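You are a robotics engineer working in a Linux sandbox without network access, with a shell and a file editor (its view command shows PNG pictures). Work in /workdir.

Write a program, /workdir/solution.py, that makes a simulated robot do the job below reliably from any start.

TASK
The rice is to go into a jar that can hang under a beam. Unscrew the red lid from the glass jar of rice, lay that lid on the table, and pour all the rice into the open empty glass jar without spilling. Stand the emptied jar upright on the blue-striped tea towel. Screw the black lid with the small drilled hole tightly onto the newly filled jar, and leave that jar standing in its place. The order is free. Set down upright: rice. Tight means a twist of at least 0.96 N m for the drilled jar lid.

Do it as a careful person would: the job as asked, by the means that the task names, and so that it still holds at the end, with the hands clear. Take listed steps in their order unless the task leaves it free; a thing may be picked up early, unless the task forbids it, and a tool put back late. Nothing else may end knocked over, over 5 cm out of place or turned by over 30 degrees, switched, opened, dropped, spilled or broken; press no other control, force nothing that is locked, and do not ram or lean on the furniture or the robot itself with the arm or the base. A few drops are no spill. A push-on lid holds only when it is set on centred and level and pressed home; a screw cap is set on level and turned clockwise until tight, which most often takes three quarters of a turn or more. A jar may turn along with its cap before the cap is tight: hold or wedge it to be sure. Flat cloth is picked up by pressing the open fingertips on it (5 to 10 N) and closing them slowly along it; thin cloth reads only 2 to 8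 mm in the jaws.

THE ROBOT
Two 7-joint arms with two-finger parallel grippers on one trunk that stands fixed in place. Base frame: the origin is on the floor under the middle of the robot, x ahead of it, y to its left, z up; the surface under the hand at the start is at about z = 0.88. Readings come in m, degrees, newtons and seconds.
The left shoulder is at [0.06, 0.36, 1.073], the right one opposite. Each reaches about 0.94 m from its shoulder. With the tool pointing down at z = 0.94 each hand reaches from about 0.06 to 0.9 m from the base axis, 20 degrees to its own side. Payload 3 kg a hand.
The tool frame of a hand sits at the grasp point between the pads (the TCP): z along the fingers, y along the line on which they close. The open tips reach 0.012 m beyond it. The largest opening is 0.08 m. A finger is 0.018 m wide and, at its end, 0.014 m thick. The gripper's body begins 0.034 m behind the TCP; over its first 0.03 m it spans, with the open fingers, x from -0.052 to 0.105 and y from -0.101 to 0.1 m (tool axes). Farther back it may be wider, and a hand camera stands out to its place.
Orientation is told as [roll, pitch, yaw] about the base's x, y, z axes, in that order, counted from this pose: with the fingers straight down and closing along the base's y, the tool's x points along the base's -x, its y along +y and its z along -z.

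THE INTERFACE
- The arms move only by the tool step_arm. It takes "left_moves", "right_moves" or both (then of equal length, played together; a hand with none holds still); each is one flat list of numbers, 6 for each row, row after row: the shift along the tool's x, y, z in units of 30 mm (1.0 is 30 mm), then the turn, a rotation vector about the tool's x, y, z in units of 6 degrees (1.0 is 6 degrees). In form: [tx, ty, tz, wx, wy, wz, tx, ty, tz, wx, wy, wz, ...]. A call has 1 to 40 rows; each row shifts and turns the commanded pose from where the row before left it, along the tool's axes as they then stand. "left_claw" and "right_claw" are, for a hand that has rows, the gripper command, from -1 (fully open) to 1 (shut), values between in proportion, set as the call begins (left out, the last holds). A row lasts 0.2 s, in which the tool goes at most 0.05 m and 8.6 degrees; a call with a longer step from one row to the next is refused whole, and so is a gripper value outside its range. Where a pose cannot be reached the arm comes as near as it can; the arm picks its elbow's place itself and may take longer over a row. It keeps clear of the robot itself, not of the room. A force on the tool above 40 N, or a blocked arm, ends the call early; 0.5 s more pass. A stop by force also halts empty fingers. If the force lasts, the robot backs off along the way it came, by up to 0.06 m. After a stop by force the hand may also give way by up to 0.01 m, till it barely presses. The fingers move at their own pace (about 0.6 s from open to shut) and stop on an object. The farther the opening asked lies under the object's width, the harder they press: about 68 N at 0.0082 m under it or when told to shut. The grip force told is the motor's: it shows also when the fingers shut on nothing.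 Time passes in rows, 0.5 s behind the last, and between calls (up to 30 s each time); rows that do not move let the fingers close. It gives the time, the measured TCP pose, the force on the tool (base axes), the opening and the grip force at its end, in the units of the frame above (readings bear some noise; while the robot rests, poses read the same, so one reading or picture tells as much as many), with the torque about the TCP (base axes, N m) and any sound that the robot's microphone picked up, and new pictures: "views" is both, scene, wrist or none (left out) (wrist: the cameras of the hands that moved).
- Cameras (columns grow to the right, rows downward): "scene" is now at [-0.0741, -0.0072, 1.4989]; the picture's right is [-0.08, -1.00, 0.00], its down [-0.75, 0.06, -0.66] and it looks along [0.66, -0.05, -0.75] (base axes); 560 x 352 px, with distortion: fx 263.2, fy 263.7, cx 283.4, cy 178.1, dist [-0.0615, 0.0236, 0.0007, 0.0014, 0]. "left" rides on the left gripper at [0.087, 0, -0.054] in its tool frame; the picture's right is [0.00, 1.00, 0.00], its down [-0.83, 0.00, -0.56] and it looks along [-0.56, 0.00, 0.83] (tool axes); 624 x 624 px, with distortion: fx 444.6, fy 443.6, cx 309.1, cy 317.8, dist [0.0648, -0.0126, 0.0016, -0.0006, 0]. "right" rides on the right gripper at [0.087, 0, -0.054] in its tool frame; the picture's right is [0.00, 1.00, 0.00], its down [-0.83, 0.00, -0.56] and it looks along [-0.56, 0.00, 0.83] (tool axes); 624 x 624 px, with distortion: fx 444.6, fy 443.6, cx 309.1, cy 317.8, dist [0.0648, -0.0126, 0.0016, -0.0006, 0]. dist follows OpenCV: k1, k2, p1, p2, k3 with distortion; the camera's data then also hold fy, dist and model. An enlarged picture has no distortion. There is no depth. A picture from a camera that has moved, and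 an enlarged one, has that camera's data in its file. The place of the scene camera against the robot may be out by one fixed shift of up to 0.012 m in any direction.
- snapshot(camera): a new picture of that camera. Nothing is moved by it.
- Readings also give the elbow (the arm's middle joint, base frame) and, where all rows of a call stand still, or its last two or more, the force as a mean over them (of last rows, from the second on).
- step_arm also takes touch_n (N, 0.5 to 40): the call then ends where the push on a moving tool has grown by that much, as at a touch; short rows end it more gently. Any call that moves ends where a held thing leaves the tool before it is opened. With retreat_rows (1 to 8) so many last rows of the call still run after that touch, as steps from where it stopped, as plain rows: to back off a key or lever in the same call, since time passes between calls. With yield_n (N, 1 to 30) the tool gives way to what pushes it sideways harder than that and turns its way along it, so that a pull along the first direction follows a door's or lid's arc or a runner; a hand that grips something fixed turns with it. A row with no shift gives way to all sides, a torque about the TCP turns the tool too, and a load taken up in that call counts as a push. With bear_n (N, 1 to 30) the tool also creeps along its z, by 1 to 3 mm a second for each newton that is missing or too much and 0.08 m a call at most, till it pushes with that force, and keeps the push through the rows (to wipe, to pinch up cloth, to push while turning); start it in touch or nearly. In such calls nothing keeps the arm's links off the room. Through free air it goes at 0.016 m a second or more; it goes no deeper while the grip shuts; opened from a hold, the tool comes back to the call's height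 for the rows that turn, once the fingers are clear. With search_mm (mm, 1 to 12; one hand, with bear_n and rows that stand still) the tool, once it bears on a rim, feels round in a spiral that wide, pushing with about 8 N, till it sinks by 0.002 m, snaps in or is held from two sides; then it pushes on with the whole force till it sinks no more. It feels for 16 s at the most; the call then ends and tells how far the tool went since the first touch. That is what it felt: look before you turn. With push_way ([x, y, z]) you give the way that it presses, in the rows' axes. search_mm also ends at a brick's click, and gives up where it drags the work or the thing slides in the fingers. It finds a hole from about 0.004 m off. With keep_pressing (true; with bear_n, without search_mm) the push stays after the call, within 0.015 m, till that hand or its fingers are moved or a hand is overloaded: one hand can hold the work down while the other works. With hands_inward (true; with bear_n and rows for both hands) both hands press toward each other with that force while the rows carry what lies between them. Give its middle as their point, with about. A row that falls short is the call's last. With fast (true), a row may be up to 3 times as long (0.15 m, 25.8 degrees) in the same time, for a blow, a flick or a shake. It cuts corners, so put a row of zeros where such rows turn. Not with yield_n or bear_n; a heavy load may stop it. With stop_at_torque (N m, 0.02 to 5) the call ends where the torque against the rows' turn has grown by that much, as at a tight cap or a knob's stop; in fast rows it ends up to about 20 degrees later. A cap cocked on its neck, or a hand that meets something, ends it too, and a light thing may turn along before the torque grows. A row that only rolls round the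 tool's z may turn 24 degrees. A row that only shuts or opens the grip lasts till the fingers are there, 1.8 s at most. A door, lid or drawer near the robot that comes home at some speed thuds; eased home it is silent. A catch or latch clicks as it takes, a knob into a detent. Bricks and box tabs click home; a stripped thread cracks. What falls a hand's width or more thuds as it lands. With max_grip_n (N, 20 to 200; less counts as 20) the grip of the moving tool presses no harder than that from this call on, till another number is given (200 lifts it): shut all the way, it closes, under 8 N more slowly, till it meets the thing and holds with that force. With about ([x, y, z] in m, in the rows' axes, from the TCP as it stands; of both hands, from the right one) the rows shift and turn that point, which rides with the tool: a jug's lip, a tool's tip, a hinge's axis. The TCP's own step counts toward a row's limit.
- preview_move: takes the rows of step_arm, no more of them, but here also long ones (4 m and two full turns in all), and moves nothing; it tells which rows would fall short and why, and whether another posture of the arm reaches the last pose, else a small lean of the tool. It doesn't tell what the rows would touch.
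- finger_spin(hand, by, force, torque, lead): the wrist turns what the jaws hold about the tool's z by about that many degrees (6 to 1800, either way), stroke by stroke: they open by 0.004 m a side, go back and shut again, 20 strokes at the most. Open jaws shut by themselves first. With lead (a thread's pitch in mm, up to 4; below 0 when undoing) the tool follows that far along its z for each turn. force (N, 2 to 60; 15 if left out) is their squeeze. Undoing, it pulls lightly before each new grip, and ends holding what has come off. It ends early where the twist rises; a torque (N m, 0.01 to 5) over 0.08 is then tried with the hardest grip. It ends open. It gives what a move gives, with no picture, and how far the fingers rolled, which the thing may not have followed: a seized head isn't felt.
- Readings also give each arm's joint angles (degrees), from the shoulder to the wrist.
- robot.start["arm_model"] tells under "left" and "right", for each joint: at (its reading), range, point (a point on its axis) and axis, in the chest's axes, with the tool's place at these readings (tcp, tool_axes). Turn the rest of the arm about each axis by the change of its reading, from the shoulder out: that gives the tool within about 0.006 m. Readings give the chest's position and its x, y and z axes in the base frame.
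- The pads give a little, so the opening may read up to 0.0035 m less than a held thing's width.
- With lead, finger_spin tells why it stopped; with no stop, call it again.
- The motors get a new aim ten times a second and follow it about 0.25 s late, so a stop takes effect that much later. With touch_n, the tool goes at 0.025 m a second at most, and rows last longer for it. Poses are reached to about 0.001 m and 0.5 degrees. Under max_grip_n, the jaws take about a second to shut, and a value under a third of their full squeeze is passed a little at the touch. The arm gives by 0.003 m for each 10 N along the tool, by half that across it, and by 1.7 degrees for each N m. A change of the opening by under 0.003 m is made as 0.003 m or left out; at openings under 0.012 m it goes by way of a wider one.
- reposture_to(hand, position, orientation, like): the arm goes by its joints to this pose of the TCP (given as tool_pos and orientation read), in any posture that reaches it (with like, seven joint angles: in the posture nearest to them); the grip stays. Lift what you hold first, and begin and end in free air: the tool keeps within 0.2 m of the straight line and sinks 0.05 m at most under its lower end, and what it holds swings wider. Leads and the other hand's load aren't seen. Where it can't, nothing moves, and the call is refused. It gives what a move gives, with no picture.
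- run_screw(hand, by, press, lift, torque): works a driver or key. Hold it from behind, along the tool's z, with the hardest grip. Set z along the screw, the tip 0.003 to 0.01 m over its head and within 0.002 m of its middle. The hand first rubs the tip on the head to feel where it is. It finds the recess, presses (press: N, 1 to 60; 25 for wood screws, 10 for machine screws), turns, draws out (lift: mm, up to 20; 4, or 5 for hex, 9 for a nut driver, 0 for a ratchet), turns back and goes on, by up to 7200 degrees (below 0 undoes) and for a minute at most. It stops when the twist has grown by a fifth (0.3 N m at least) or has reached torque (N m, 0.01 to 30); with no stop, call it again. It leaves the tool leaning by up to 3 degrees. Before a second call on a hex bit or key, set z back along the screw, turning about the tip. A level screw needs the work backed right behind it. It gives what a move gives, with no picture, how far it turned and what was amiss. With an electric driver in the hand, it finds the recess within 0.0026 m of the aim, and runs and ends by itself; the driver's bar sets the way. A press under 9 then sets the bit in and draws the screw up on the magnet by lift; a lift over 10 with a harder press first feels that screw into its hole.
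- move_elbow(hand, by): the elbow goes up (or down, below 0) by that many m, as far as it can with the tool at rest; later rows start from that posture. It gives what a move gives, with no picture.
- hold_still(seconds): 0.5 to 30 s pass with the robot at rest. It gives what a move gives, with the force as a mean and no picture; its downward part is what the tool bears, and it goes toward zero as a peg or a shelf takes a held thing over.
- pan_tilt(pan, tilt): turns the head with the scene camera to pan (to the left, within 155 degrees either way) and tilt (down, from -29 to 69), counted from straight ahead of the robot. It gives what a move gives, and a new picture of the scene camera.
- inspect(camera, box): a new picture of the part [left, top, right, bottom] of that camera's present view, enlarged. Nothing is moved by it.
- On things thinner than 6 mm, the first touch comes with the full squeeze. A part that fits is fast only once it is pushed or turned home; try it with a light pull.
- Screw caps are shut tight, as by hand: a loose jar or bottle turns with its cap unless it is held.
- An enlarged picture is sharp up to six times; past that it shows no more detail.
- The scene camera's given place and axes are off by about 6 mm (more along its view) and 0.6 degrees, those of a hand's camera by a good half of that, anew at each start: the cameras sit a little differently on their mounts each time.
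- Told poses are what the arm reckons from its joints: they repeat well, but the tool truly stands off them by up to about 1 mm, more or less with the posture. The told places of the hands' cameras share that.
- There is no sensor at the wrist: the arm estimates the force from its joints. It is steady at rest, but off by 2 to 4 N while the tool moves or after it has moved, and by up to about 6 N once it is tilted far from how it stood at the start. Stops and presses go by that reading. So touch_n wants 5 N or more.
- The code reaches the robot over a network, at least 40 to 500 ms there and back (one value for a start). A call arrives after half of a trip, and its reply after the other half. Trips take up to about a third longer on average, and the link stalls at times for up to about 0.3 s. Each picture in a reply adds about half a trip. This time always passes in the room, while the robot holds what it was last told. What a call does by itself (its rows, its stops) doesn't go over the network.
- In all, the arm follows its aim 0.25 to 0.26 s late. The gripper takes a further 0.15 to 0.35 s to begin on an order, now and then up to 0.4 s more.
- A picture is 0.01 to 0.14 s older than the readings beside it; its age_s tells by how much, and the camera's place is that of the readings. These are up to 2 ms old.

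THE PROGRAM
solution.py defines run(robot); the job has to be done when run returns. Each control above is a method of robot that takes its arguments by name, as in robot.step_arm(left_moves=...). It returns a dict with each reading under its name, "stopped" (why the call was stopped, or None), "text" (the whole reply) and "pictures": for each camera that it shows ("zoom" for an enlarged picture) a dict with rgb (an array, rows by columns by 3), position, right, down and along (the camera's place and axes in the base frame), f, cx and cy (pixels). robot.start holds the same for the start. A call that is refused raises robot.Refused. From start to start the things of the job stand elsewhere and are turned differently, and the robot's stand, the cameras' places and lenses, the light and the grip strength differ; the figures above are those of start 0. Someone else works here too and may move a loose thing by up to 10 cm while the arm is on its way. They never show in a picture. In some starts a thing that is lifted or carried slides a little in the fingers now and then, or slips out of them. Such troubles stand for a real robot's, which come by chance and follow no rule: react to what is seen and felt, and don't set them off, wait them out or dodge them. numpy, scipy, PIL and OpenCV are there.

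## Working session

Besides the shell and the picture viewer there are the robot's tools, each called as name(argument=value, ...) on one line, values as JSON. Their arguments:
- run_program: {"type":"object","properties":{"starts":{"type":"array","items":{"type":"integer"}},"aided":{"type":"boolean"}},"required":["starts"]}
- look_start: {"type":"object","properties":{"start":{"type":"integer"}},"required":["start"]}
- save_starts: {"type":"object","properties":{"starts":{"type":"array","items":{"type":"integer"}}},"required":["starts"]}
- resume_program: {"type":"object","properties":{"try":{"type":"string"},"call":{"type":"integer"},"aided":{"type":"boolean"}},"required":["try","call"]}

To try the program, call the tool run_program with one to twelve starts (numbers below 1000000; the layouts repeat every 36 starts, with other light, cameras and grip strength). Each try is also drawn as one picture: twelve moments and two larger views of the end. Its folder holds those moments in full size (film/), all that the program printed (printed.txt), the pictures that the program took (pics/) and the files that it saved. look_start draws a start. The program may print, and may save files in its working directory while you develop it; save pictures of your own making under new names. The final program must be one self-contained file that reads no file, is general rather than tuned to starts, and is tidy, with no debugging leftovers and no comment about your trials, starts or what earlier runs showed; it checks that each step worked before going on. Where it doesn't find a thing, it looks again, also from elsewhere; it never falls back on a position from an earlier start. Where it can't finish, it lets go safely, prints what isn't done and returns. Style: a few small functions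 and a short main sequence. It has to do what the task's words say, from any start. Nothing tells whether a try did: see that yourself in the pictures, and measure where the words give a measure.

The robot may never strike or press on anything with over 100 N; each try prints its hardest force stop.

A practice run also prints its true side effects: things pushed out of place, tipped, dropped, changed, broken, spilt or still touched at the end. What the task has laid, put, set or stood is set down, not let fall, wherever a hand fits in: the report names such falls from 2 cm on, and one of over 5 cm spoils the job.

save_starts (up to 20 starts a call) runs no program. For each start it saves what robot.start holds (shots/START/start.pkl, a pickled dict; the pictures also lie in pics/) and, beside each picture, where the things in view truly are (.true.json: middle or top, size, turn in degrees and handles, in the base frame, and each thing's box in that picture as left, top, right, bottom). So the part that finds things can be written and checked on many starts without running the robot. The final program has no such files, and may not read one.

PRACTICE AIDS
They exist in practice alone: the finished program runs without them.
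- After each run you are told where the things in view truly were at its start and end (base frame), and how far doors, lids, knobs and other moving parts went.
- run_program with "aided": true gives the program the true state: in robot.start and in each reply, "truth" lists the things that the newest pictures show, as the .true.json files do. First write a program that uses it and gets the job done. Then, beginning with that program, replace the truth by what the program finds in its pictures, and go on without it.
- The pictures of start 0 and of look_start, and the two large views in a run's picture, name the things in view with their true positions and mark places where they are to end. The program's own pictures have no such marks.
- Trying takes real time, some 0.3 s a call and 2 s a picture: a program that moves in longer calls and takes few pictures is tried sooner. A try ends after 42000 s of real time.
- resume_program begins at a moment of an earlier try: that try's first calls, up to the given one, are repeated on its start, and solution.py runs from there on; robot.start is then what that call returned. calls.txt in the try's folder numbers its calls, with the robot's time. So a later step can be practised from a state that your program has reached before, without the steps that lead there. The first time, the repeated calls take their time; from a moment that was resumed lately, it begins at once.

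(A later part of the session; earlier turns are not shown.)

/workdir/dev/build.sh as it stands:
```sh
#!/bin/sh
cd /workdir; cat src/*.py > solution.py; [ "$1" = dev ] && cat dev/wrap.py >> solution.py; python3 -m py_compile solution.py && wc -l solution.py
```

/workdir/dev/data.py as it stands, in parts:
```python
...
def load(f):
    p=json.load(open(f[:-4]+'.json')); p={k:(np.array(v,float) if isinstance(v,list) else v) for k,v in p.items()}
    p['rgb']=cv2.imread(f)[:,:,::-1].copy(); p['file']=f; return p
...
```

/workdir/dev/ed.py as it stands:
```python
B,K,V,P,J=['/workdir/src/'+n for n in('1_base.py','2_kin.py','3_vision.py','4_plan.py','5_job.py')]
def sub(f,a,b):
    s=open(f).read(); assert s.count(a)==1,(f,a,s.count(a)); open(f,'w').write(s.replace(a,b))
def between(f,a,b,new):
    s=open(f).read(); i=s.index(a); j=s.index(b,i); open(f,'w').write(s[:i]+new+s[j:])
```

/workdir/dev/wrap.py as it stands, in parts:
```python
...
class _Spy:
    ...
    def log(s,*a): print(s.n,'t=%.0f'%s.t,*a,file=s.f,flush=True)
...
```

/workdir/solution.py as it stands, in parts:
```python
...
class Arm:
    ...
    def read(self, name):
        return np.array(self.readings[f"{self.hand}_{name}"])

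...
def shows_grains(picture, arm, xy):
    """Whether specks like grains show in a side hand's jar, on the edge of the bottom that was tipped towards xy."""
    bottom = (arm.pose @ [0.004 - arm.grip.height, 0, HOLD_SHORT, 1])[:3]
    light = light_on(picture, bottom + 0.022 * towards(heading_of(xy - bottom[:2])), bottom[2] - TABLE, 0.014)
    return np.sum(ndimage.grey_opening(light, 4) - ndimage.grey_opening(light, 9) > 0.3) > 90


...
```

```bash
cd /workdir && cat src/2_kin.py src/4_plan.py; cat dev/bottom.py
```

```text
# ---------------------------------------------------------------- arm model

CAMERA = (0.087, 0, -0.054)
# Balls (x, y, z, radius) in the tool frame that cover the hand, and a jar held in it.
HAND = np.array(
    [(0, y, z, 0.03) for y in (-0.072, -0.025, 0.025, 0.072) for z in (-0.062, -0.092)]
    + [(0, y, z, 0.012) for y in (-0.047, 0.047) for z in (0, -0.02)]
    + [(0, 0, z, 0.046) for z in (-0.15, -0.2, -0.245)]
    + [(-0.027, 0, -0.076, 0.025), (0, -0.055, -0.125, 0.035), (0, 0.06, -0.125, 0.025),
       (0.094, 0, -0.064, 0.021), (0.055, 0, -0.068, 0.015)])
NOTHING = np.zeros((0, 4))
# Ways to hold a thing: the TCP's height while it stands on the table, the balls that cover it,
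# and the turns that it may be given on its way.
Grip = namedtuple("Grip", "height balls turns")
BY_SIDE = Grip(HOLD_HEIGHT, np.array([(x, 0, HOLD_SHORT, JAR_RADIUS) for x in (-0.035, 0, 0.035)]), TURNS)
BY_NECK = Grip(0.117, np.array([(0, 0, z, JAR_RADIUS) for z in (0.02, 0.055, 0.09)]), [0])
BY_EDGE = Grip(LOWEST, np.array([(x, 0, 0.003, 0.012) for x in (-0.025, 0.025)]), TURNS)


class Linkage:
    """Kinematics of one arm, for many postures (rows of seven angles, radians) at once."""

    def __init__(self, model, chest):
        self.zero, self.limits = np.radians(model["at"]), np.radians(model["range"]).T
        self.points = np.add(model["point"], chest)
        self.axes = model["axis"] / np.linalg.norm(model["axis"], axis=1, keepdims=True)
        self.tool = make_pose(np.add(model["tcp"], chest), *np.array(model["tool_axes"])[::2])

    def forward(self, postures):
        """The tool poses, and a point and the axis of each joint."""
        frame, points, axes = np.tile(np.eye(4), (len(postures), 1, 1)), [], []
        for point, axis, angle in zip(self.points, self.axes, (postures - self.zero).T):
            points.append(frame[:, :3, :3] @ point + frame[:, :3, 3])
            axes.append(frame[:, :3, :3] @ axis)
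            joint = np.tile(np.eye(4), (len(postures), 1, 1))
            joint[:, :3, :3] = Rotation.from_rotvec(np.outer(angle, axis)).as_matrix()
            joint[:, :3, 3] = point - joint[:, :3, :3] @ point
            frame = frame @ joint
        return frame @ self.tool, np.stack(points, 1), np.stack(axes, 1)

    def follow(self, postures, goals, rounds):
        """Go to the goal poses by the least joint motion, as the arm does; and which got there."""
        for _ in range(rounds):
            poses, points, axes = self.forward(postures)
            miss = np.hstack([(goals - poses)[:, :3, 3], 0.3 * spin_between(poses, goals)])
            rates = np.concatenate([np.cross(axes, poses[:, None, :3, 3] - points), 0.3 * axes], 2)
            damped = rates.transpose(0, 2, 1) @ rates + 1e-4 * np.eye(6)
            change = (rates @ np.linalg.solve(damped, miss[..., None]))[..., 0]
            change /= np.maximum(1, np.abs(change).max(1, keepdims=True) / 0.4)
            postures = np.clip(postures + change, *self.limits)
        return postures, np.abs(miss).max(1) < 0.002

    def balls(self, postures, load=NOTHING):
        """Balls (x, y, z, radius) that cover the arm, from the shoulder out, and its load."""
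        poses, points, axes = self.forward(postures)
        shoulder, upper, elbow, wrist = (points[:, joint] for joint in (1, 2, 3, 5))
        forearm = axes[:, 4] * np.sum(axes[:, 4] * (elbow - wrist), 1, keepdims=True)
        links = [(shoulder + k * axes[:, 1], 0.07) for k in (-0.065, 0, 0.065)]
        links += [(shoulder + k * (upper - shoulder), 0.07) for k in (0.25, 0.5, 0.75, 1)]
        links += [(elbow + k * axes[:, 3], 0.068) for k in (-0.05, 0.05)]
        links += [(wrist + k * forearm, 0.065) for k in (0.9, 0.7, 0.5)]
        links += [(wrist + k * forearm - 0.075 * axes[:, 5], 0.055) for k in (0.4, 0.2, 0)]
        links += [(wrist, 0.06)]
        arm = np.stack([np.column_stack([centre, np.full(len(centre), r)]) for centre, r in links], 1)
        hand = np.tile(np.vstack([HAND, load]), (len(postures), 1, 1))
        hand[..., :3] = hand[..., :3] @ poses[:, :3, :3].transpose(0, 2, 1) + poses[:, None, :3, 3]
        return np.concatenate([arm, hand], 1)


class Arm:
    """One arm with its gripper and camera."""

    def __init__(self, robot, hand, readings):
        self.robot, self.hand, self.readings = robot, hand, readings
        self.links = Linkage(readings["arm_model"][hand], readings["chest position"])
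        self.camera_error = np.zeros(3)     # along the tool's axes
        self.camera_doubt = 0.008           # how far it may still be off along z
        self.load = self.grip = None        # the thing that it carries, and how

    def read(self, name):
        return np.array(self.readings[f"{self.hand}_{name}"])

    @property
    def pose(self):
        axes = Rotation.from_euler("xyz", self.read("orientation"), degrees=True).as_matrix()
        return make_pose(self.read("tool_pos"), -axes[:, 0], -axes[:, 2])

    @property
    def posture(self):
        return np.radians(self.read("joint angles"))

    @property
    def holds(self):
        """Whether the jaws are shut on something as wide as a jar or a lid."""
        return 0.055 < self.read("width") < 0.075

    def call(self, control, **arguments):
        """Run a control; return whether it ended at the touch or torque that was asked for."""
        reply = getattr(self.robot, control)(**arguments)
        self.readings.update(reply)
        stop = reply["stopped"] or ("out of reach" if "out of reach" in reply["text"] else "")
        if self.load and (not self.holds or "left the tool" in stop):
            lost, self.load = self.load, None
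            lost.fell = True
            raise Trouble(f"the {lost.name} slipped out of the hand")
        if stop and "asked" not in stop:
            raise Trouble(f"the {self.hand} arm did not get through: {stop}")
        return bool(stop)

    def step(self, rows, **options):
        return any(self.call("step_arm", **{f"{self.hand}_moves": np.ravel(rows[i:i + 40]).tolist()}, **options)
                   for i in range(0, len(rows), 40))

    def move(self, *goals, reach=0.02, turn=5, **options):
        """Go straight from pose to pose, by at most reach m and turn degrees a row."""
        poses = [self.pose]
        for goal in goals:
            poses += [blend(poses[-1], goal, share) for share in shares(poses[-1], goal, reach, turn)]
        changes = np.linalg.inv(poses[:-1]) @ poses[1:]
        turns = Rotation.from_matrix(changes[:, :3, :3]).as_rotvec(degrees=True)
        return self.step(np.hstack([changes[:, :3, 3] / 0.03, turns / 6]), **options)

    def jaws(self, shut):
        if not shut:
            self.load = None
        self.step(np.zeros((5, 6)), **{f"{self.hand}_claw": 1 if shut else -1})
        if shut and not self.holds:
            raise Trouble(f"the {self.hand} hand shut on nothing")

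    def seat(self):
        """Feel round with the lid in the jaws till it sinks over the jar's neck."""
        with contextlib.suppress(Trouble):
            self.step(np.zeros((5, 6)), bear_n=10, search_mm=5)

    def touch_down(self, height):
        """Sink until something stops the hand; a stop well over the expected TCP height has to come twice."""
        last_stop = np.inf
        while self.move(at_height(self.pose, max(height - 0.03, LOWEST)), reach=0.002, touch_n=6):
            stop = height_of(self.pose)
            if stop < height + 0.006 or stop > last_stop - 0.0015:
                return
            last_stop = stop
            self.move(shifted(self.pose, 0.004 * UP))
        if height > LOWEST:
            raise Trouble(f"the {self.hand} hand felt nothing under it")

    def travel(self, goal, room):
        """Go by the joints to a posture, straight or by way of a higher one, whichever is clearest."""
        here, middle = self.posture, (self.posture + goal) / 2
        vias = [middle + np.radians([0, -lean, 0, -lean, 0, 0, 0]) for lean in (0, 12, 25)] + [REST, *LOOKOUTS]
        via = min(vias, key=lambda via: room.risk(np.vstack([np.linspace(here, via, 15), np.linspace(via, goal, 15)])))
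        for first, last in ((here, via), (via, goal)):
            for posture in np.linspace(first, last, int(np.abs(last - first).max() / 0.8) + 2)[1:]:
                poses = self.links.forward(np.linspace(self.posture, posture, 5)[1:])[0]
                angles = Rotation.from_matrix(poses[-1, :3, :3] * [-1, 1, -1]).as_euler("xyz", degrees=True)
                try:
                    self.call("reposture_to", hand=self.hand, position=poses[-1, :3, 3].tolist(),
                              orientation=angles.tolist(), like=np.degrees(posture).tolist())
                except self.robot.Refused:
                    self.move(*poses)

    def picture(self):
        picture = self.robot.snapshot(camera=self.hand)["pictures"][self.hand]
        return {**picture, "rgb": picture["rgb"].astype(np.float32),
                "position": picture["position"] - self.pose[:3, :3] @ self.camera_error}


# ---------------------------------------------------------------- planning

FOREARM = 9     # the first ball beyond the elbow
MAST = np.array([(-0.15, 0, z, 0.1) for z in np.arange(1.0, 1.6, 0.1)])
ARM_BASES = np.array([(0.06, y, z, 0.095) for y in (-0.36, 0.36) for z in (0.87, 0.97, 1.07)])
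ARM_MARGINS = np.r_[[0.025] * (FOREARM + 7), [0] * len(HAND)]    # the robot keeps these to itself
TWISTING = [(0.002, STROKE), (0.002, -STROKE), (0.04, -STROKE)]


class Room:
    """All that one arm has to keep clear of: the table, what stands on it, and the other arm's balls."""

    def __init__(self, links, table, other, but=()):
        self.links, self.table, self.things = links, table, table.standing(but)
        self.robot = np.vstack([MAST, ARM_BASES, *(other + np.outer(ARM_MARGINS, [0, 0, 0, 1]))])

    def without(self, thing):
        room = copy.copy(self)
        room.things = [other for other in self.things if other is not thing]
        return room

    def gaps(self, postures, load=NOTHING):
        """The free space round each ball of the forearm, the hand and its load."""
        balls = self.links.balls(postures, load)[:, FOREARM:]
        centres = balls[..., :3]
        gaps = np.minimum(centres[..., 2] - TABLE + 0.012, self.table.clutter_gap(centres))
        for thing in self.things:
            beside = np.linalg.norm(centres[..., :2] - thing.xy, axis=-1) - JAR_RADIUS
            gaps = np.minimum(gaps, np.maximum(beside, centres[..., 2] - TABLE - thing.top) - 0.005)
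        apart = cdist(centres.reshape(-1, 3), self.robot[:, :3]) - self.robot[:, 3]
        return np.minimum(gaps, apart.min(1).reshape(gaps.shape)) - balls[..., 3]

    def risk(self, postures):
        """How near things and how long a way through these postures is."""
        if np.any((postures < self.links.limits[0]) | (postures > self.links.limits[1])):
            return np.inf
        length = np.linalg.norm(np.diff(postures, axis=0), axis=1).sum()
        return np.exp(-self.gaps(postures).min(0) / 0.02).sum() + 0.1 * length


@dataclass
class Plan:
    """Legs of tool poses for one arm, with the posture at the end of each."""
    legs: list
    postures: list
    cost: float = 0.0


def begin(room, poses):
    """Plans that start at one of these poses, in the various postures that reach it."""
    if not poses:
        return []
    seeds = np.radians([(a, b, 0, 110, c, 110, d) for a, b in ((-40, 30), (20, -20), (20, 30), (80, 0))
                        for c in (-90, 0, 90) for d in (-140, 40)])
    goals = np.repeat(poses, len(seeds), axis=0)
    postures, reached = room.links.follow(np.tile(seeds, (len(poses), 1)), goals, 25)
    clear = reached & (room.gaps(postures).min(1) > 0)
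    return [Plan([[goal]], [posture]) for goal, posture in zip(goals[clear], postures[clear])]


def extend(plans, choices, room, load=NOTHING, keep=60):
    """Add each leg of choices(last pose) to each plan; return those that are clear, the best first."""
    tries = [(plan, leg) for plan in plans for leg in choices(plan.legs[-1][-1])]
    if not tries:
        return []
    keys = np.array([[plan.legs[-1][-1], *leg] for plan, leg in tries])
    postures, costs = np.array([plan.postures[-1] for plan, _ in tries]), np.array([plan.cost for plan, _ in tries])
    gaps, spare = room.gaps(postures, load), np.full(postures.shape, np.inf)
    floor = np.minimum(gaps - 0.001, 0)     # what starts too near may come no nearer
    live, (low, high) = np.arange(len(tries)), room.links.limits
    for first, last in zip(keys.swapaxes(0, 1), keys.swapaxes(0, 1)[1:]):
        for share in shares(first, last, 0.035, 10):
            moved, reached = room.links.follow(postures[live], blend(first[live], last[live], share), 3)
            costs[live] += 0.5 * np.linalg.norm(moved - postures[live], axis=1)
            postures[live] = moved
            gaps[live] = np.minimum(gaps[live], room.gaps(moved, load))
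            spare[live] = np.minimum(spare[live], np.minimum(moved - low, high - moved))
            live = live[reached & np.all(gaps[live] > floor[live], axis=1) & (spare[live].min(1) > 0.05)]
            if not len(live):
                return []
    costs += np.exp(-gaps / 0.02).sum(1) + 4 * np.exp(-spare / 0.15).sum(1)
    costs += 10 * np.linalg.norm(np.diff(keys[..., :3, 3], axis=1), axis=-1).sum(1)
    costs += sum(20 * (unlike(keys, pose).min(1) < 1) for pose in room.table.blind)
    distinct = {}
    for i in live[np.argsort(costs[live])]:
        plan, leg = tries[i]
        longer = Plan(plan.legs + [leg], plan.postures + [postures[i]], costs[i])
        distinct.setdefault(tuple(np.round(postures[i] / 0.3)), longer)
    return list(distinct.values())[:keep]


def plan_grasp(room, xy):
    """Plans for taking a jar from the side: come down behind it, then forward."""
    def approach(pose):
        heading = heading_of(pose[:3, 2])
        return [[from_side(xy, heading, back=STANDOFF), from_side(xy, heading)]]

    poses = [from_side(xy, heading, 0.16, STANDOFF) for heading in range(0, 360, 15)]
    return extend(begin(room, poses), approach, room)


def plan_reach(room, thing, stops=((LOOK_HEIGHT, 0),), headings=range(0, 360, 30)):
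    """Plans for looking at a thing from above and going on through stops (height over it, turn)."""
    plans = begin(room, [from_above(thing.xy, thing.top + LOOK_HEIGHT, heading) for heading in headings])
    return extend(plans, lambda pose: [[placed(pose, thing.xy, thing.top + up, turn) for up, turn in stops]], room)


def plan_looking_round(room, thing):
    return extend(plan_reach(room, thing), lambda pose: [looking_round(pose)], room)


def plan_pick(room, thing, grip):
    return plan_reach(room, thing, [(grip.height - thing.top, 0)])


def plan_set_down(plans, room, spots, grip):
    """Add two legs: carry the load over one of the spots, and set it down and draw back."""
    def carry(pose):
        return [way for spot in spots for turn in grip.turns
                for way in ways(pose, placed(pose, spot, grip.height + CARRY_LIFT, turn))]

    def leave(pose):
        down = at_height(pose, grip.height)
        return [[down, *drawing_back(down)]]

    return extend(extend(plans[:30], carry, room, grip.balls, keep=200), leave, room)


def plan_shift(room, thing, grip, spots):
    return plan_set_down(plan_pick(room, thing, grip), room, spots, grip)


def plan_pour(plans, room, xy):
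    """Add two legs: carry the held jar beside the one at xy, and tip it over that one and back."""
    def carry(pose):
        return [way for turn in TURNS for side in (-1, 1)
                for way in ways(pose, pouring(xy, heading_of(pose[:3, 2]) + turn, side, 0))]

    def tip(pose):
        return [tipping(pose, xy, TILTS + TILTS[-2::-1])]

    return extend(extend(plans, carry, room, BY_SIDE.balls, keep=300), tip, room)


def plan_cap(plans, room, jar):
    """Add two legs: carry the held lid to where the hand camera measures a jar, and sink onto that."""
    def carry(pose):
        return [way for turn in TURNS for way in ways(pose, placed(pose, jar.xy, jar.top + LOOK_HEIGHT, turn))]

    return extend(extend(plans[:30], carry, room, BY_EDGE.balls), lambda pose: [[at_height(pose, LID_GRIP)]], room)


def plan_fetch(room, lid, jar):
    return plan_cap(plan_pick(room, lid, BY_EDGE), room.without(jar), jar)


def plan_offer(room, xy):
    """Plans that start with the hand level over xy, and draw it back."""
    poses = [from_side(xy, heading, 0.12) @ make_pose([0, 0, 0], towards(roll), UP)
             for heading in range(0, 360, 45) for roll in (-45, 45)]
    return extend(begin(room, poses), lambda pose: [[advanced(pose, -STANDOFF)]], room)


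def plan_take(room, offer):
    """Plans for taking a lid by its far face from a hand at the offer pose."""
    poses = [offer @ make_pose([0, 0, 2 * LOWEST - LID_HEIGHT + STANDOFF], towards(turn), -UP) for turn in (-90, 90)]
    return extend(begin(room, poses), lambda pose: [[advanced(pose, STANDOFF)]], room)


def plan_watch(room, thing, blockers):
    """Plans that start where the hand camera sees most of a thing's top past the blocking balls."""
    edge = rim_points(thing.xy, thing.top, 12)

    def shown(pose):
        sight = np.linspace(edge, np.tile((pose @ [*CAMERA, 1])[:3], (len(edge), 1)), 20)
        return np.all(np.linalg.norm(sight[:, :, None] - blockers[:, :3], axis=-1) > blockers[:, 3], axis=(0, 2)).mean()

    poses = [from_above(thing.xy + out * towards(heading)[:2], thing.top + height, heading)
             for heading in range(0, 360, 20)
             for height, out in ((0.15, 0.06), (0.15, 0.14), (0.25, 0.1), (0.25, 0.22), (0.25, 0.33))]
    plans = begin(room, poses)
    for plan in plans:
        plan.cost = 20 * (1 - shown(plan.legs[0][0])) + 4 * np.linalg.norm(plan.legs[0][0][:3, 3] - edge.mean(0))
    return extend([plan for plan in plans if plan.cost < 9], lambda pose: [[pose]], room)


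"""watcher's view of the held jar's bottom after the pour"""
exec(open('/workdir/dev/cal.py').read().split("def calibrations")[0])
def views(run):
    C=[json.loads(l) for l in open(run+'/calls.jsonl')]; S=snaps_of(run)
    for c in C:
        if c['name']=='hold_still':
            s=[x for x in S if x['n']>c['n']]
            if not s: continue
            s=s[0]; last=[x for x in C if x['n']<s['n'] and 'left_orientation' in x][-1]
            h='left' if s['hand']=='right' else 'right'; R=Rotation.from_euler('xyz',last[h+'_orientation'],degrees=True).as_matrix()
            yield s,make_pose(last[h+'_tool_pos'],-R[:,0],-R[:,2])
if __name__=='__main__':
    ims=[]
    for run in sorted(glob.glob('runs/03[3-9]*/calls.jsonl')):
        run=run[:-12]
        for s,pose in views(run):
            p=load(s['file']); b=(pose@[-HOLD_HEIGHT+.004,0,HOLD_SHORT,1])[:3]
            g=level_grid(b[:2],.045,.0005)+(b[2]-TABLE)*UP; c,sh=colours_at(p,g); im=np.uint8(c*sh[...,None]).copy()
            cv2.circle(im,(90,90),64,(255,255,0),1); cv2.putText(im,run[5:].replace('start',''),(2,12),0,.45,(255,255,0)); ims.append(im)
    while len(ims)%8: ims.append(0*ims[0])
    cv2.imwrite('dev/v.png',np.vstack([np.hstack(ims[i:i+8]) for i in range(0,len(ims),8)])[...,::-1])
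```

```bash
cd /workdir && python3 dev/bottom3.py >/dev/null 2>&1; cat > dev/t18.py <<'E'
import pickle,numpy as np,cv2
from scipy import ndimage
D=pickle.load(open('dev/bottoms.pkl','rb'))
POS=['031_start39','035_start100','039_start111','043_start111','044_start136','044_start147']
print(len(D))
ims=[]
for d in D:
    if d['run'] in POS:
        im=cv2.resize(np.uint8(np.clip(d['crop']*1.3,0,255)),(324,324),interpolation=cv2.INTER_CUBIC); cv2.putText(im,d['run'],(2,12),0,.45,(255,255,0)); cv2.rectangle(im,(48,48),(276,276),(0,255,0),1); ims.append(im)
cv2.imwrite('dev/v.png',np.vstack([np.hstack(ims[i:i+3]) for i in range(0,6,3)])[...,::-1])
for a in (2,3,4,5):
  for b in (7,9,11,15,21):
    for th in (.15,.2,.25,.3,.4):
        v=[]
        for d in D:
            c=d['crop'][12:-12,12:-12]; l=np.log(c[...,1]+12)
            v.append(np.sum(ndimage.grey_opening(l,a)-ndimage.grey_opening(l,b)>th))
        v=np.array(v); pos=np.array([d['run'] in POS for d in D]); m=v[pos].min()
        fp=(v[~pos]>=m).mean()
        if fp<.3: print(a,b,th,v[pos],round(fp,2),np.sort(v[~pos])[::-1][:12])
E
python3 dev/t18.py
```

```text
73
2 7 0.2 [184 148 258 167 293 213] 0.28 [418 370 338 333 311 295 271 242 232 225 222 203]
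2 9 0.2 [255 273 408 235 438 316] 0.24 [583 427 386 384 383 350 335 328 321 289 288 283]
2 9 0.25 [182 221 281 191 347 192] 0.21 [443 338 311 305 286 277 272 270 255 247 245 205]
2 9 0.3 [141 162 225 139 253 111] 0.24 [325 255 251 250 246 242 218 207 198 190 189 166]
2 9 0.4 [ 69 104 143  92 152  48] 0.22 [183 177 173 161 154 153 150 127 126 122 104  61]
2 11 0.2 [327 307 507 323 586 408] 0.28 [673 509 488 437 434 419 412 407 405 395 391 386]
2 11 0.3 [172 216 288 228 363 181] 0.22 [387 298 281 278 275 269 260 252 239 237 217 212]
2 11 0.4 [101 125 201 119 232  56] 0.27 [195 194 190 181 180 175 175 164 161 160 134 109]
3 7 0.15 [265 201 319 185 337 285] 0.28 [461 396 396 344 334 332 289 282 277 254 250 249]
3 7 0.2 [156 125 213 137 248 127] 0.22 [292 285 284 279 268 243 232 228 207 185 175 149]
3 7 0.3 [ 55  39  92  81 105  35] 0.27 [175 169 142 135 135 117 116 112  84  70  60  47]
3 9 0.15 [350 320 473 298 522 388] 0.27 [683 529 513 476 388 380 378 374 365 361 349 345]
3 9 0.2 [224 263 345 205 381 264] 0.24 [505 342 333 320 318 315 301 287 283 282 273 240]
3 9 0.25 [170 205 254 159 305 126] 0.22 [285 277 260 246 239 232 231 229 229 219 191 191]
3 9 0.3 [131 152 213 123 228  62] 0.28 [214 210 210 186 183 181 166 165 160 150 136 102]
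3 9 0.4 [ 47 102 123  88 137  40] 0.16 [161 124 118 103 103  90  87  76  70  66  43  34]
3 11 0.2 [282 299 448 285 548 370] 0.25 [608 472 408 403 387 376 371 366 360 355 343 341]
3 11 0.25 [203 244 328 254 438 238] 0.25 [409 359 306 304 300 292 273 264 263 259 258 246]
3 11 0.4 [ 86 119 184 101 206  52] 0.21 [181 143 128 124 119 119 108 106 102  95  91  83]
4 7 0.15 [183 135 216 158 283 161] 0.24 [301 256 241 238 228 220 206 197 180 173 155 151]
4 7 0.2 [128  83 149 112 192  76] 0.18 [183 163 163 161 159 139 135 103  94  87  80  79]
4 7 0.25 [ 62  42 105  93 123  32] 0.16 [123 111 109 100  94  90  62  49  46  44  36  31]
4 7 0.3 [20  8 53 66 48 26] 0.24 [94 84 54 46 39 32 31 29 22 22 18 18]
4 9 0.15 [263 296 401 243 465 296] 0.25 [434 426 346 330 321 317 300 297 296 290 289 287]
4 9 0.2 [191 213 261 160 320 175] 0.19 [268 259 249 247 234 226 201 195 190 184 182 174]
4 9 0.25 [152 180 210 147 245  90] 0.22 [189 168 165 155 146 145 134 133 124 120 115 113]
4 9 0.3 [103 139 163 117 203  53] 0.19 [177 138 118  94  93  89  80  79  77  73  72  71]
4 9 0.4 [20 47 56 70 73 38] 0.13 [152  68  53  43  37  34  34  26  24  17  15  14]
4 11 0.15 [370 338 551 346 664 428] 0.27 [609 553 522 511 470 466 432 422 400 396 376 371]
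4 11 0.2 [222 270 371 273 489 289] 0.24 [421 381 346 334 323 319 286 286 282 278 265 263]
4 11 0.25 [181 219 281 228 385 140] 0.27 [289 271 217 212 207 203 197 190 189 181 177 176]
4 11 0.3 [157 180 213 183 289  70] 0.28 [200 172 158 153 140 136 134 131 124 114 101  98]
4 11 0.4 [ 38  99 135  92 148  46] 0.15 [175  87  76  72  71  68  59  52  45  43  32  32]
4 15 0.3 [184 209 248 262 342 172] 0.3 [432 417 358 355 351 327 267 266 220 219 218 205]
4 15 0.4 [ 71 153 153 201 170  63] 0.3 [331 189 185 177 146 133 128 126 113 106 101 100]
4 21 0.4 [182 159 168 201 224 146] 0.27 [566 512 490 482 434 385 349 300 297 292 289 289]
5 7 0.15 [ 83  78 137 114 172  62] 0.18 [146 137 123 107  90  76  74  69  69  66  64  62]
5 7 0.2 [30  5 51 72 97 20] 0.24 [119  62  56  47  38  31  27  27  25  15  15  10]
5 9 0.15 [212 248 259 207 399 165] 0.18 [340 231 219 217 216 210 202 194 194 177 169 166]
5 9 0.2 [128 189 177 132 273  90] 0.16 [193 156 156 154 137 136 122 107 105  99  96  87]
5 9 0.25 [ 71 156 116 123 201  58] 0.1 [184 124 120  81  81  78  77  57  51  44  42  41]
5 9 0.3 [ 45  97 101  97 118  41] 0.1 [176 104  59  57  55  51  45  25  25  23  19  18]
5 11 0.15 [306 299 446 318 589 273] 0.19 [504 448 428 419 393 385 359 315 315 311 307 284]
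5 11 0.2 [198 233 298 241 454 155] 0.18 [351 327 285 248 228 222 216 202 190 188 185 160]
5 11 0.25 [128 189 198 200 317  72] 0.27 [209 196 195 164 162 149 148 144 141 137 120 113]
5 11 0.3 [ 69 148 121 151 213  51] 0.19 [196 141 119 113 110  99  86  86  85  83  83  79]
5 11 0.4 [  5  42 108  60 104  34] 0.25 [171  69  60  58  52  50  42  35  29  21  21  15]
5 15 0.2 [287 271 337 326 548 306] 0.28 [711 541 511 510 510 509 504 464 439 424 386 386]
```

View /workdir/dev/v.png

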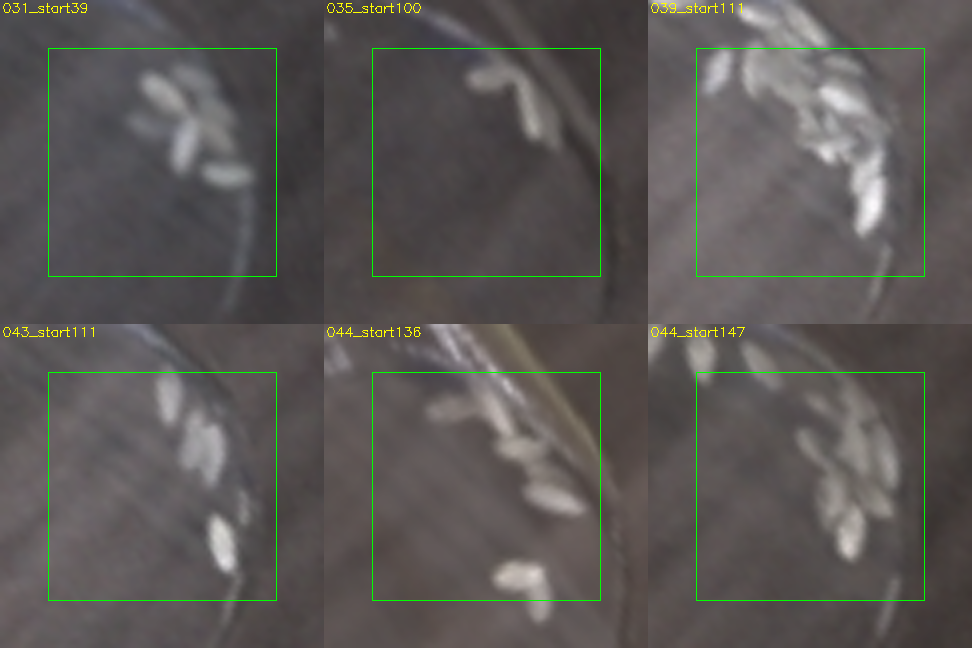

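```bash
cd /workdir && cat > dev/t19.py <<'E'
import pickle,numpy as np,cv2
from scipy import ndimage
D=pickle.load(open('dev/bottoms.pkl','rb'))
POS=['031_start39','035_start100','039_start111','043_start111','044_start136','044_start147']
pos=np.array([d['run'] in POS for d in D])
for a,b,th in ((5,9,.2),(5,9,.25),(5,9,.3),(5,11,.2),(5,11,.25),(5,13,.25),(5,15,.3),(6,11,.2),(6,15,.25)):
    v=np.array([np.sum(ndimage.grey_opening(l,a)-ndimage.grey_opening(l,b)>th) for l in (np.log(d['crop'][12:-12,12:-12,1]+12) for d in D)])
    m=v[pos].min(); print(a,b,th,v[pos],[round((v[~pos]>=k*m).mean(),2) for k in (1,.8,.7,.6,.5)])
E
python3 dev/t19.py
```

```text
5 9 0.2 [128 189 177 132 273  90] [np.float64(0.16), np.float64(0.21), np.float64(0.24), np.float64(0.28), np.float64(0.34)]
5 9 0.25 [ 71 156 116 123 201  58] [np.float64(0.1), np.float64(0.13), np.float64(0.18), np.float64(0.18), np.float64(0.24)]
5 9 0.3 [ 45  97 101  97 118  41] [np.float64(0.1), np.float64(0.1), np.float64(0.1), np.float64(0.13), np.float64(0.15)]
5 11 0.2 [198 233 298 241 454 155] [np.float64(0.18), np.float64(0.3), np.float64(0.37), np.float64(0.42), np.float64(0.46)]
5 11 0.25 [128 189 198 200 317  72] [np.float64(0.27), np.float64(0.33), np.float64(0.37), np.float64(0.4), np.float64(0.48)]
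5 13 0.25 [179 216 202 265 388 111] [np.float64(0.33), np.float64(0.39), np.float64(0.4), np.float64(0.51), np.float64(0.52)]
5 15 0.3 [112 189 166 230 273  89] [np.float64(0.4), np.float64(0.43), np.float64(0.43), np.float64(0.45), np.float64(0.48)]
6 11 0.2 [ 86 188 183 202 340  76] [np.float64(0.31), np.float64(0.37), np.float64(0.42), np.float64(0.45), np.float64(0.51)]
6 15 0.25 [ 80 195 150 228 286  90] [np.float64(0.43), np.float64(0.48), np.float64(0.51), np.float64(0.52), np.float64(0.55)]
```

```bash
cd /workdir && python3 - <<'E'
exec(open('/workdir/dev/ed.py').read())
sub(V,"np.sum(ndimage.grey_opening(light, 4) - ndimage.grey_opening(light, 9) > 0.3) > 90","np.sum(ndimage.grey_opening(light, 5) - ndimage.grey_opening(light, 9) > 0.3) > 20")
E
dev/build.sh dev && grep -n "grey_opening" solution.py && cat dev/sum.py && cat dev/wrap.py
```

```text
1326 solution.py
464:    return np.sum(ndimage.grey_opening(light, 5) - ndimage.grey_opening(light, 9) > 0.3) > 20
"""short digest of runs: python3 dev/sum.py 031"""
import sys,glob,re,json,numpy as np
for run in sorted(r for a in sys.argv[1:] for r in glob.glob(f'/workdir/runs/{a}*')):
    L=open(run+'/log.txt').read().split('\n'); print('==',run.split('/')[-1],L[-2].split()[:2])
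    cal=[i for i,l in enumerate(L) if 'camera_error' in l]; looks=[(l,float(re.search(r'match (\S+)',l)[1])) for l in L[cal[-1] if cal else 0:] if '  look ' in l]
    print('  cam',[re.search(r'\[.*\]',L[i])[0] for i in cal],'min match',min([m for _,m in looks],default=0),'errs',' '.join('%.0f'%np.hypot(*map(float,m[1].split())) for l,_ in looks for m in [re.search(r'err \[(.*?)\]',l)] if m))
    print('  slips',' '.join(m[1]+'/'+m[2] for l in L for m in [re.search(r'  slip (\S+) at \d+ true (\S+)',l)] if m))
    for l in L:
        if '!!' in l or 'REFUSED' in l or 'FREE' in l or 'Traceback' in l or ' shift ' in l and 'look' not in l or 'search_mm' in l or 'torque grew' in l: print('  ',re.sub(r"\{'bear_n.*?\} ",'',l)[:170].replace('; the commanded pose is now the measured one',''))
    C=[json.loads(l) for l in open(run+'/calls.jsonl')]
    S={x for c in C for x in c.get('text','').split('\n') if re.search('sound|thud|crack|click',x)}
    if S: print('   sounds',S)


# ---- dev harness (never in the final file)
import time as _time, traceback as _tb
_run=run
class _Spy:
    def __init__(s,r): s._r=r; s.start=r.start; s.Refused=r.Refused; s.T={}; s.K={}; s.n=0; s.t=0; s.f=open('log.txt','w'); s.j=open('calls.jsonl','w'); s.note(r.start,'start',{})
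    def log(s,*a): print(s.n,'t=%.0f'%s.t,*a,file=s.f,flush=True)
    def dump(s,name,k,o): print(__import__('json').dumps(dict(n=s.n,name=name,args=k,**{a:b for a,b in o.items() if a not in('pictures','arm_model')}),default=lambda x:np.asarray(x).tolist()),file=s.j,flush=True)
    def note(s,o,name,k):
        s.t=o.get('t',s.t); s.o=o
        for t in o.get('truth',[]) or []:
            if 'jar' in t['name'] or 'towel' in t['name']:
                old=s.T.get(t['name']); s.T[t['name']]=t
                if old and (np.abs(np.subtract(old['centre'],t['centre'])).max()>.0025 or abs(old.get('tilt',0)-t.get('tilt',0))>2):
                    rel=''
                    for a in _J.arms if _J else []:
                        if a.hand+'_tool_pos' in o:
                            R=Rotation.from_euler('xyz',o[a.hand+'_orientation'],degrees=True).as_matrix()*[-1,1,-1]; d=R.T@(np.array(t['centre'])-o[a.hand+'_tool_pos'])
                            if np.linalg.norm(d)<.09: rel+=f' in {a.hand} {np.round(d*1e3).astype(int)}'
                    key=np.array([int(x) for x in __import__('re').findall(r'-?\d+',rel)][:3] or [99]*3); last=s.K.get(t['name']); s.K[t['name']]=key
                    if not rel or last is None or np.abs(key-last).max()>1 : s.log('   moved',t['name'],t['centre'],'tilt',t.get('tilt'),rel or 'FREE (was %s)'%old['centre'])
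        if name=='step_arm' and ('stop_at_torque' in k or 'touch_n' in k or 'bear_n' in k or o['stopped']):
            h='left' if 'left_moves' in k else 'right'; g='right' if h=='left' else 'left'; L=s.T.get('drilled jar lid',{}); J=s.T.get('jam jar',{})
            s.log('  ',h,{a:b for a,b in k.items() if 'moves' not in a},o[h+'_tool_pos'],'F',o[h+'_contact_force'],'Tz',o[h+'_wrist_torque'][2],o[g+'_wrist_torque'][2],'w',o[h+'_width'],'g',o[h+'_grip_force'],(o['stopped'] or '')[20:110],*(('lid',L.get('yaw'),L.get('centre'),'jar',J.get('yaw')) if 'bear_n' in k else ()))
    def __getattr__(s,name):
        def f(**k):
            try: o=getattr(s._r,name)(**k)
            except s.Refused as e: s.log('REFUSED',name,str(e)[:200]); s.dump(name,k,{'refused':str(e)}); raise
            s.n+=1; s.dump(name,k,o); s.note(o,name,k); return o
        return f
_J=None
_NAMES={'rice jar':'rice jar','second jar':'jam jar','red lid':'jar lid','black lid':'drilled jar lid'}
def run(robot):
    S=_Spy(robot); np.set_printoptions(precision=4,suppress=True,linewidth=200)
    def trace(cls,name):
        f=getattr(cls,name)
        def g(self,*a,**k):
            global _J
            if cls is Job: _J=self
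            t0=_time.time()
            if name not in('look','plan_hold'): S.log(name,*[getattr(x,'name',None) or getattr(x,'hand','') for x in a])
            try: r=f(self,*a,**k)
            except Trouble as e: S.log('  !!',name,e,'%.2f'%_peak[-1] if name=='look' else ''); raise
            if name=='look':
                T=S.T.get(_NAMES[a[1].name]); S.log('  look',a[0].hand,a[1].name,a[1].xy,'shift %.1f'%(r*1e3),'match %.2f'%max(_peak[-(3 if a[0].camera_doubt else 1):]),'err',T and np.round((a[1].xy-T['centre'][:2])*1e3,1),'tool',T and np.round((a[1].xy-T['centre'][:2])@a[0].pose[:2,:2]*1e3,1))
            if name=='plan_hold': S.log('  plan_hold',a[0].name,a[0].xy,len(r),[(x[1].hand,round(heading_of(x[0].legs[0][0][:3,2])),round(x[0].cost,1)) for x in sorted(r,key=lambda x:x[0].cost)[:2]],'%.0fs'%(_time.time()-t0))
            if name=='calibrate': S.log('  camera_error',a[0].camera_error*1e3)
            return r
        setattr(cls,name,g)
    global peak
    _peak=[0]; _p=peak
    def peak(g,s):
        r=_p(g,s); _peak.append(r[1]); return r
    global slip_of
    _rh=slip_of
    def slip_of(arm,last,w):
        r=_rh(arm,last,w); T=S.T.get('rice jar'); ht=np.degrees(np.arccos(arm.pose[2,0]))
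        S.log('  slip','%.0f,%.1f'%(r[0,3]*1e3,heading_of(r[:3,0])),'at %.0f'%ht,'true',T and '%.0f,%.0f'%(-(np.linalg.inv(arm.pose)@[*T['centre'],1])[0]*1e3,T['tilt']-ht),'w',arm.read('width')); return r
    if not hasattr(Job,'_t'):
        Job._t=1
        for n in 'look plan_hold make_room relocate calibrate pick carry set_down shift check hold survey look_round turn_over is_capped unscrew lay_down cap open_jar pour stand_on_towel set_lid_on tighten put_back withdraw'.split():
            if hasattr(Job,n): trace(Job,n)
    try: _run(S)
    except Exception: S.log(_tb.format_exc()); print(_tb.format_exc()[-600:])
```

run_program(starts=[183,172,219,208,157,162], aided=true)

```text
start 183: the program ran to its end; ended at 473 s after 245 calls; force stops 0; side effects: none; picture: runs/048_start183/film.png
truly, at the start (base frame, m): rice jar middle [0.702, -0.281, 0.942], turned 102.0 degrees; jam jar middle [0.662, -0.106, 0.942], turned 85.0 degrees; tea towel middle [0.617, 0.404, 0.881], its own corners [[0.395, 0.366, 0.882], [0.566, 0.193, 0.881], [0.827, 0.442, 0.882], [0.657, 0.615, 0.882]], 100% lying open; jar lid middle [0.702, -0.281, 1.001], turned 102.0 degrees
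truly, at the end (base frame, m): rice jar middle [0.686, -0.244, 0.942], turned 122.0 degrees; jam jar middle [0.662, -0.106, 0.942], turned 85.0 degrees; tea towel middle [0.617, 0.404, 0.881], its own corners [[0.395, 0.366, 0.882], [0.566, 0.193, 0.881], [0.827, 0.442, 0.882], [0.657, 0.615, 0.882]], 100% lying open
truly, parts that move: drill driver chuck turns from 0 (shut) to 360 (open) degrees: 0 at the start, 0 to 0 on the way, 0 at the end; drill driver trigger slides from 0 (shut) to 9 (open) mm: -0 at the start, -0 to -0 on the way, -0 at the end; gear slider slides from 0 (shut) to 10 (open) mm: 0 at the start, 0 to 0 on the way, 0 at the end; drill driver direction switch slides from -4 (shut) to 4 (open) mm: 4 at the start, 4 to 4 on the way, 4 at the end; drill driver battery release turns from 0 (shut) to 10 (open) degrees: -0 at the start, -0 to -0 on the way, -0 at the end
While pouring the rice: the rice jar has slid too far in the hand.
While pouring the rice: the left arm did not get through: stopped in row 9 (left hand): the arm was blocked (forearm on something outside); the commanded pose is now the measured one.
While pouring the rice: the left arm did not get through: stopped in row 8 (left hand): the arm was blocked (forearm on something outside); the commanded pose is now the measured one.
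While pouring the rice: the left arm did not get through: stopped in row 8 (left hand): the arm was blocked (forearm on something outside); the commanded pose is now the measured one.
While pouring the rice: the left arm did not get through: stopped in row 8 (left hand): the arm was blocked; the commanded pose is now the measured one.
Not done: pouring the rice; standing the emptied jar on the towel; setting the black lid on; tightening the black lid; leaving the filled jar in its place

start 172: the program ran to its end; ended at 471 s after 251 calls; force stops 0; side effects: none; picture: runs/048_start172/film.png
truly, at the start (base frame, m): rice jar middle [0.608, -0.266, 0.942], turned 58.0 degrees; jam jar middle [0.45, -0.067, 0.942], turned 101.0 degrees; tea towel middle [0.546, 0.404, 0.881], its own corners [[0.325, 0.366, 0.882], [0.495, 0.193, 0.881], [0.757, 0.442, 0.882], [0.586, 0.615, 0.882]], 100% lying open; jar lid middle [0.608, -0.266, 1.001], turned 58.0 degrees; drilled jar lid middle [0.354, 0.127, 0.885], turned -45.0 degrees
truly, at the end (base frame, m): rice jar middle [0.538, 0.422, 0.943], turned 149.0 degrees; jam jar middle [0.451, -0.068, 0.942], turned 98.0 degrees; tea towel middle [0.546, 0.404, 0.881], its own corners [[0.325, 0.366, 0.882], [0.495, 0.193, 0.881], [0.757, 0.442, 0.882], [0.586, 0.615, 0.882]], 100% lying open
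truly, parts that move: drill driver chuck turns from 0 (shut) to 360 (open) degrees: 0 at the start, 0 to 0 on the way, 0 at the end; drill driver trigger slides from 0 (shut) to 9 (open) mm: -0 at the start, -0 to -0 on the way, -0 at the end; gear slider slides from 0 (shut) to 10 (open) mm: 0 at the start, 0 to 0 on the way, 0 at the end; drill driver direction switch slides from -4 (shut) to 4 (open) mm: 4 at the start, 4 to 4 on the way, 4 at the end; drill driver battery release turns from 0 (shut) to 10 (open) degrees: -0 at the start, -0 to -0 on the way, -0 at the end
Done.

start 219: the program ran to its end; ended at 541 s after 258 calls; force stops 0; side effects: none; picture: runs/048_start219/film.png
truly, at the start (base frame, m): rice jar middle [0.702, -0.281, 0.942], turned 102.0 degrees; jam jar middle [0.662, -0.106, 0.942], turned 85.0 degrees; tea towel middle [0.617, 0.404, 0.881], its own corners [[0.395, 0.366, 0.882], [0.566, 0.193, 0.881], [0.827, 0.442, 0.882], [0.657, 0.615, 0.882]], 100% lying open; jar lid middle [0.702, -0.281, 1.001], turned 102.0 degrees; drilled jar lid middle [0.424, 0.127, 0.885], turned -45.0 degrees
truly, at the end (base frame, m): rice jar middle [0.609, 0.42, 0.943], turned -168.0 degrees; jam jar middle [0.661, -0.105, 0.942], turned 83.0 degrees; tea towel middle [0.617, 0.404, 0.881], its own corners [[0.395, 0.366, 0.882], [0.566, 0.193, 0.881], [0.827, 0.442, 0.882], [0.657, 0.615, 0.882]], 100% lying open
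truly, parts that move: drill driver chuck turns from 0 (shut) to 360 (open) degrees: 0 at the start, 0 to 0 on the way, 0 at the end; gear slider slides from 0 (shut) to 10 (open) mm: 0 at the start, 0 to 0 on the way, 0 at the end; drill driver direction switch slides from -4 (shut) to 4 (open) mm: 4 at the start, 4 to 4 on the way, 4 at the end; drill driver trigger slides from 0 (shut) to 9 (open) mm: -0 at the start, -0 to -0 on the way, -0 at the end; drill driver battery release turns from 0 (shut) to 10 (open) degrees: -0 at the start, -0 to -0 on the way, -0 at the end
Done.

start 208: the program ran to its end; ended at 473 s after 256 calls; force stops 0; side effects: none; picture: runs/048_start208/film.png
truly, at the start (base frame, m): rice jar middle [0.608, -0.266, 0.942], turned 58.0 degrees; jam jar middle [0.45, -0.067, 0.942], turned 101.0 degrees; tea towel middle [0.546, 0.404, 0.881], its own corners [[0.325, 0.366, 0.882], [0.495, 0.193, 0.881], [0.757, 0.442, 0.882], [0.586, 0.615, 0.882]], 100% lying open; jar lid middle [0.608, -0.266, 1.001], turned 58.0 degrees
truly, at the end (base frame, m): rice jar middle [0.541, 0.417, 0.943], turned 149.0 degrees; jam jar middle [0.45, -0.067, 0.942], turned 99.0 degrees; tea towel middle [0.546, 0.404, 0.881], its own corners [[0.325, 0.366, 0.882], [0.495, 0.193, 0.881], [0.757, 0.442, 0.882], [0.586, 0.615, 0.882]], 100% lying open
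truly, parts that move: drill driver chuck turns from 0 (shut) to 360 (open) degrees: 0 at the start, 0 to 0 on the way, 0 at the end; drill driver trigger slides from 0 (shut) to 9 (open) mm: -0 at the start, -0 to -0 on the way, -0 at the end; gear slider slides from 0 (shut) to 10 (open) mm: 0 at the start, 0 to 0 on the way, 0 at the end; drill driver direction switch slides from -4 (shut) to 4 (open) mm: 4 at the start, 4 to 4 on the way, 4 at the end; drill driver battery release turns from 0 (shut) to 10 (open) degrees: -0 at the start, -0 to -0 on the way, -0 at the end
Done.

start 157: the program ran to its end; ended at 501 s after 247 calls; force stops 0; side effects: none; picture: runs/048_start157/film.png
truly, at the start (base frame, m): rice jar middle [0.74, -0.359, 0.942], turned 121.0 degrees; jam jar middle [0.664, -0.059, 0.942], turned -170.0 degrees; tea towel middle [0.688, 0.333, 0.881], its own corners [[0.466, 0.295, 0.882], [0.637, 0.122, 0.881], [0.898, 0.371, 0.882], [0.728, 0.544, 0.882]], 100% lying open; jar lid middle [0.74, -0.359, 1.001], turned 121.0 degrees
truly, at the end (base frame, m): rice jar middle [0.679, 0.343, 0.943], turned -178.0 degrees; jam jar middle [0.663, -0.059, 0.942], turned -172.0 degrees; tea towel middle [0.688, 0.333, 0.881], its own corners [[0.466, 0.295, 0.882], [0.637, 0.122, 0.881], [0.898, 0.371, 0.882], [0.728, 0.544, 0.882]], 100% lying open
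truly, parts that move: drill driver chuck turns from 0 (shut) to 360 (open) degrees: 0 at the start, 0 to 0 on the way, 0 at the end; drill driver battery release turns from 0 (shut) to 10 (open) degrees: -0 at the start, -0 to -0 on the way, -0 at the end
Done.

start 162: the program ran to its end; ended at 587 s after 263 calls; force stops 0; side effects: none; picture: runs/048_start162/film.png
truly, at the start (base frame, m): rice jar middle [0.682, -0.052, 0.942], turned -68.0 degrees; jam jar middle [0.754, -0.274, 0.942], turned -151.0 degrees; tea towel middle [0.758, 0.333, 0.881], its own corners [[0.537, 0.295, 0.882], [0.707, 0.122, 0.881], [0.969, 0.371, 0.882], [0.799, 0.544, 0.882]], 100% lying open
truly, at the end (base frame, m): rice jar middle [0.747, 0.339, 0.943], turned -14.0 degrees; jam jar middle [0.754, -0.276, 0.942], turned -153.0 degrees; tea towel middle [0.758, 0.333, 0.881], its own corners [[0.537, 0.295, 0.882], [0.707, 0.122, 0.881], [0.969, 0.371, 0.882], [0.799, 0.544, 0.882]], 100% lying open
Done.
```

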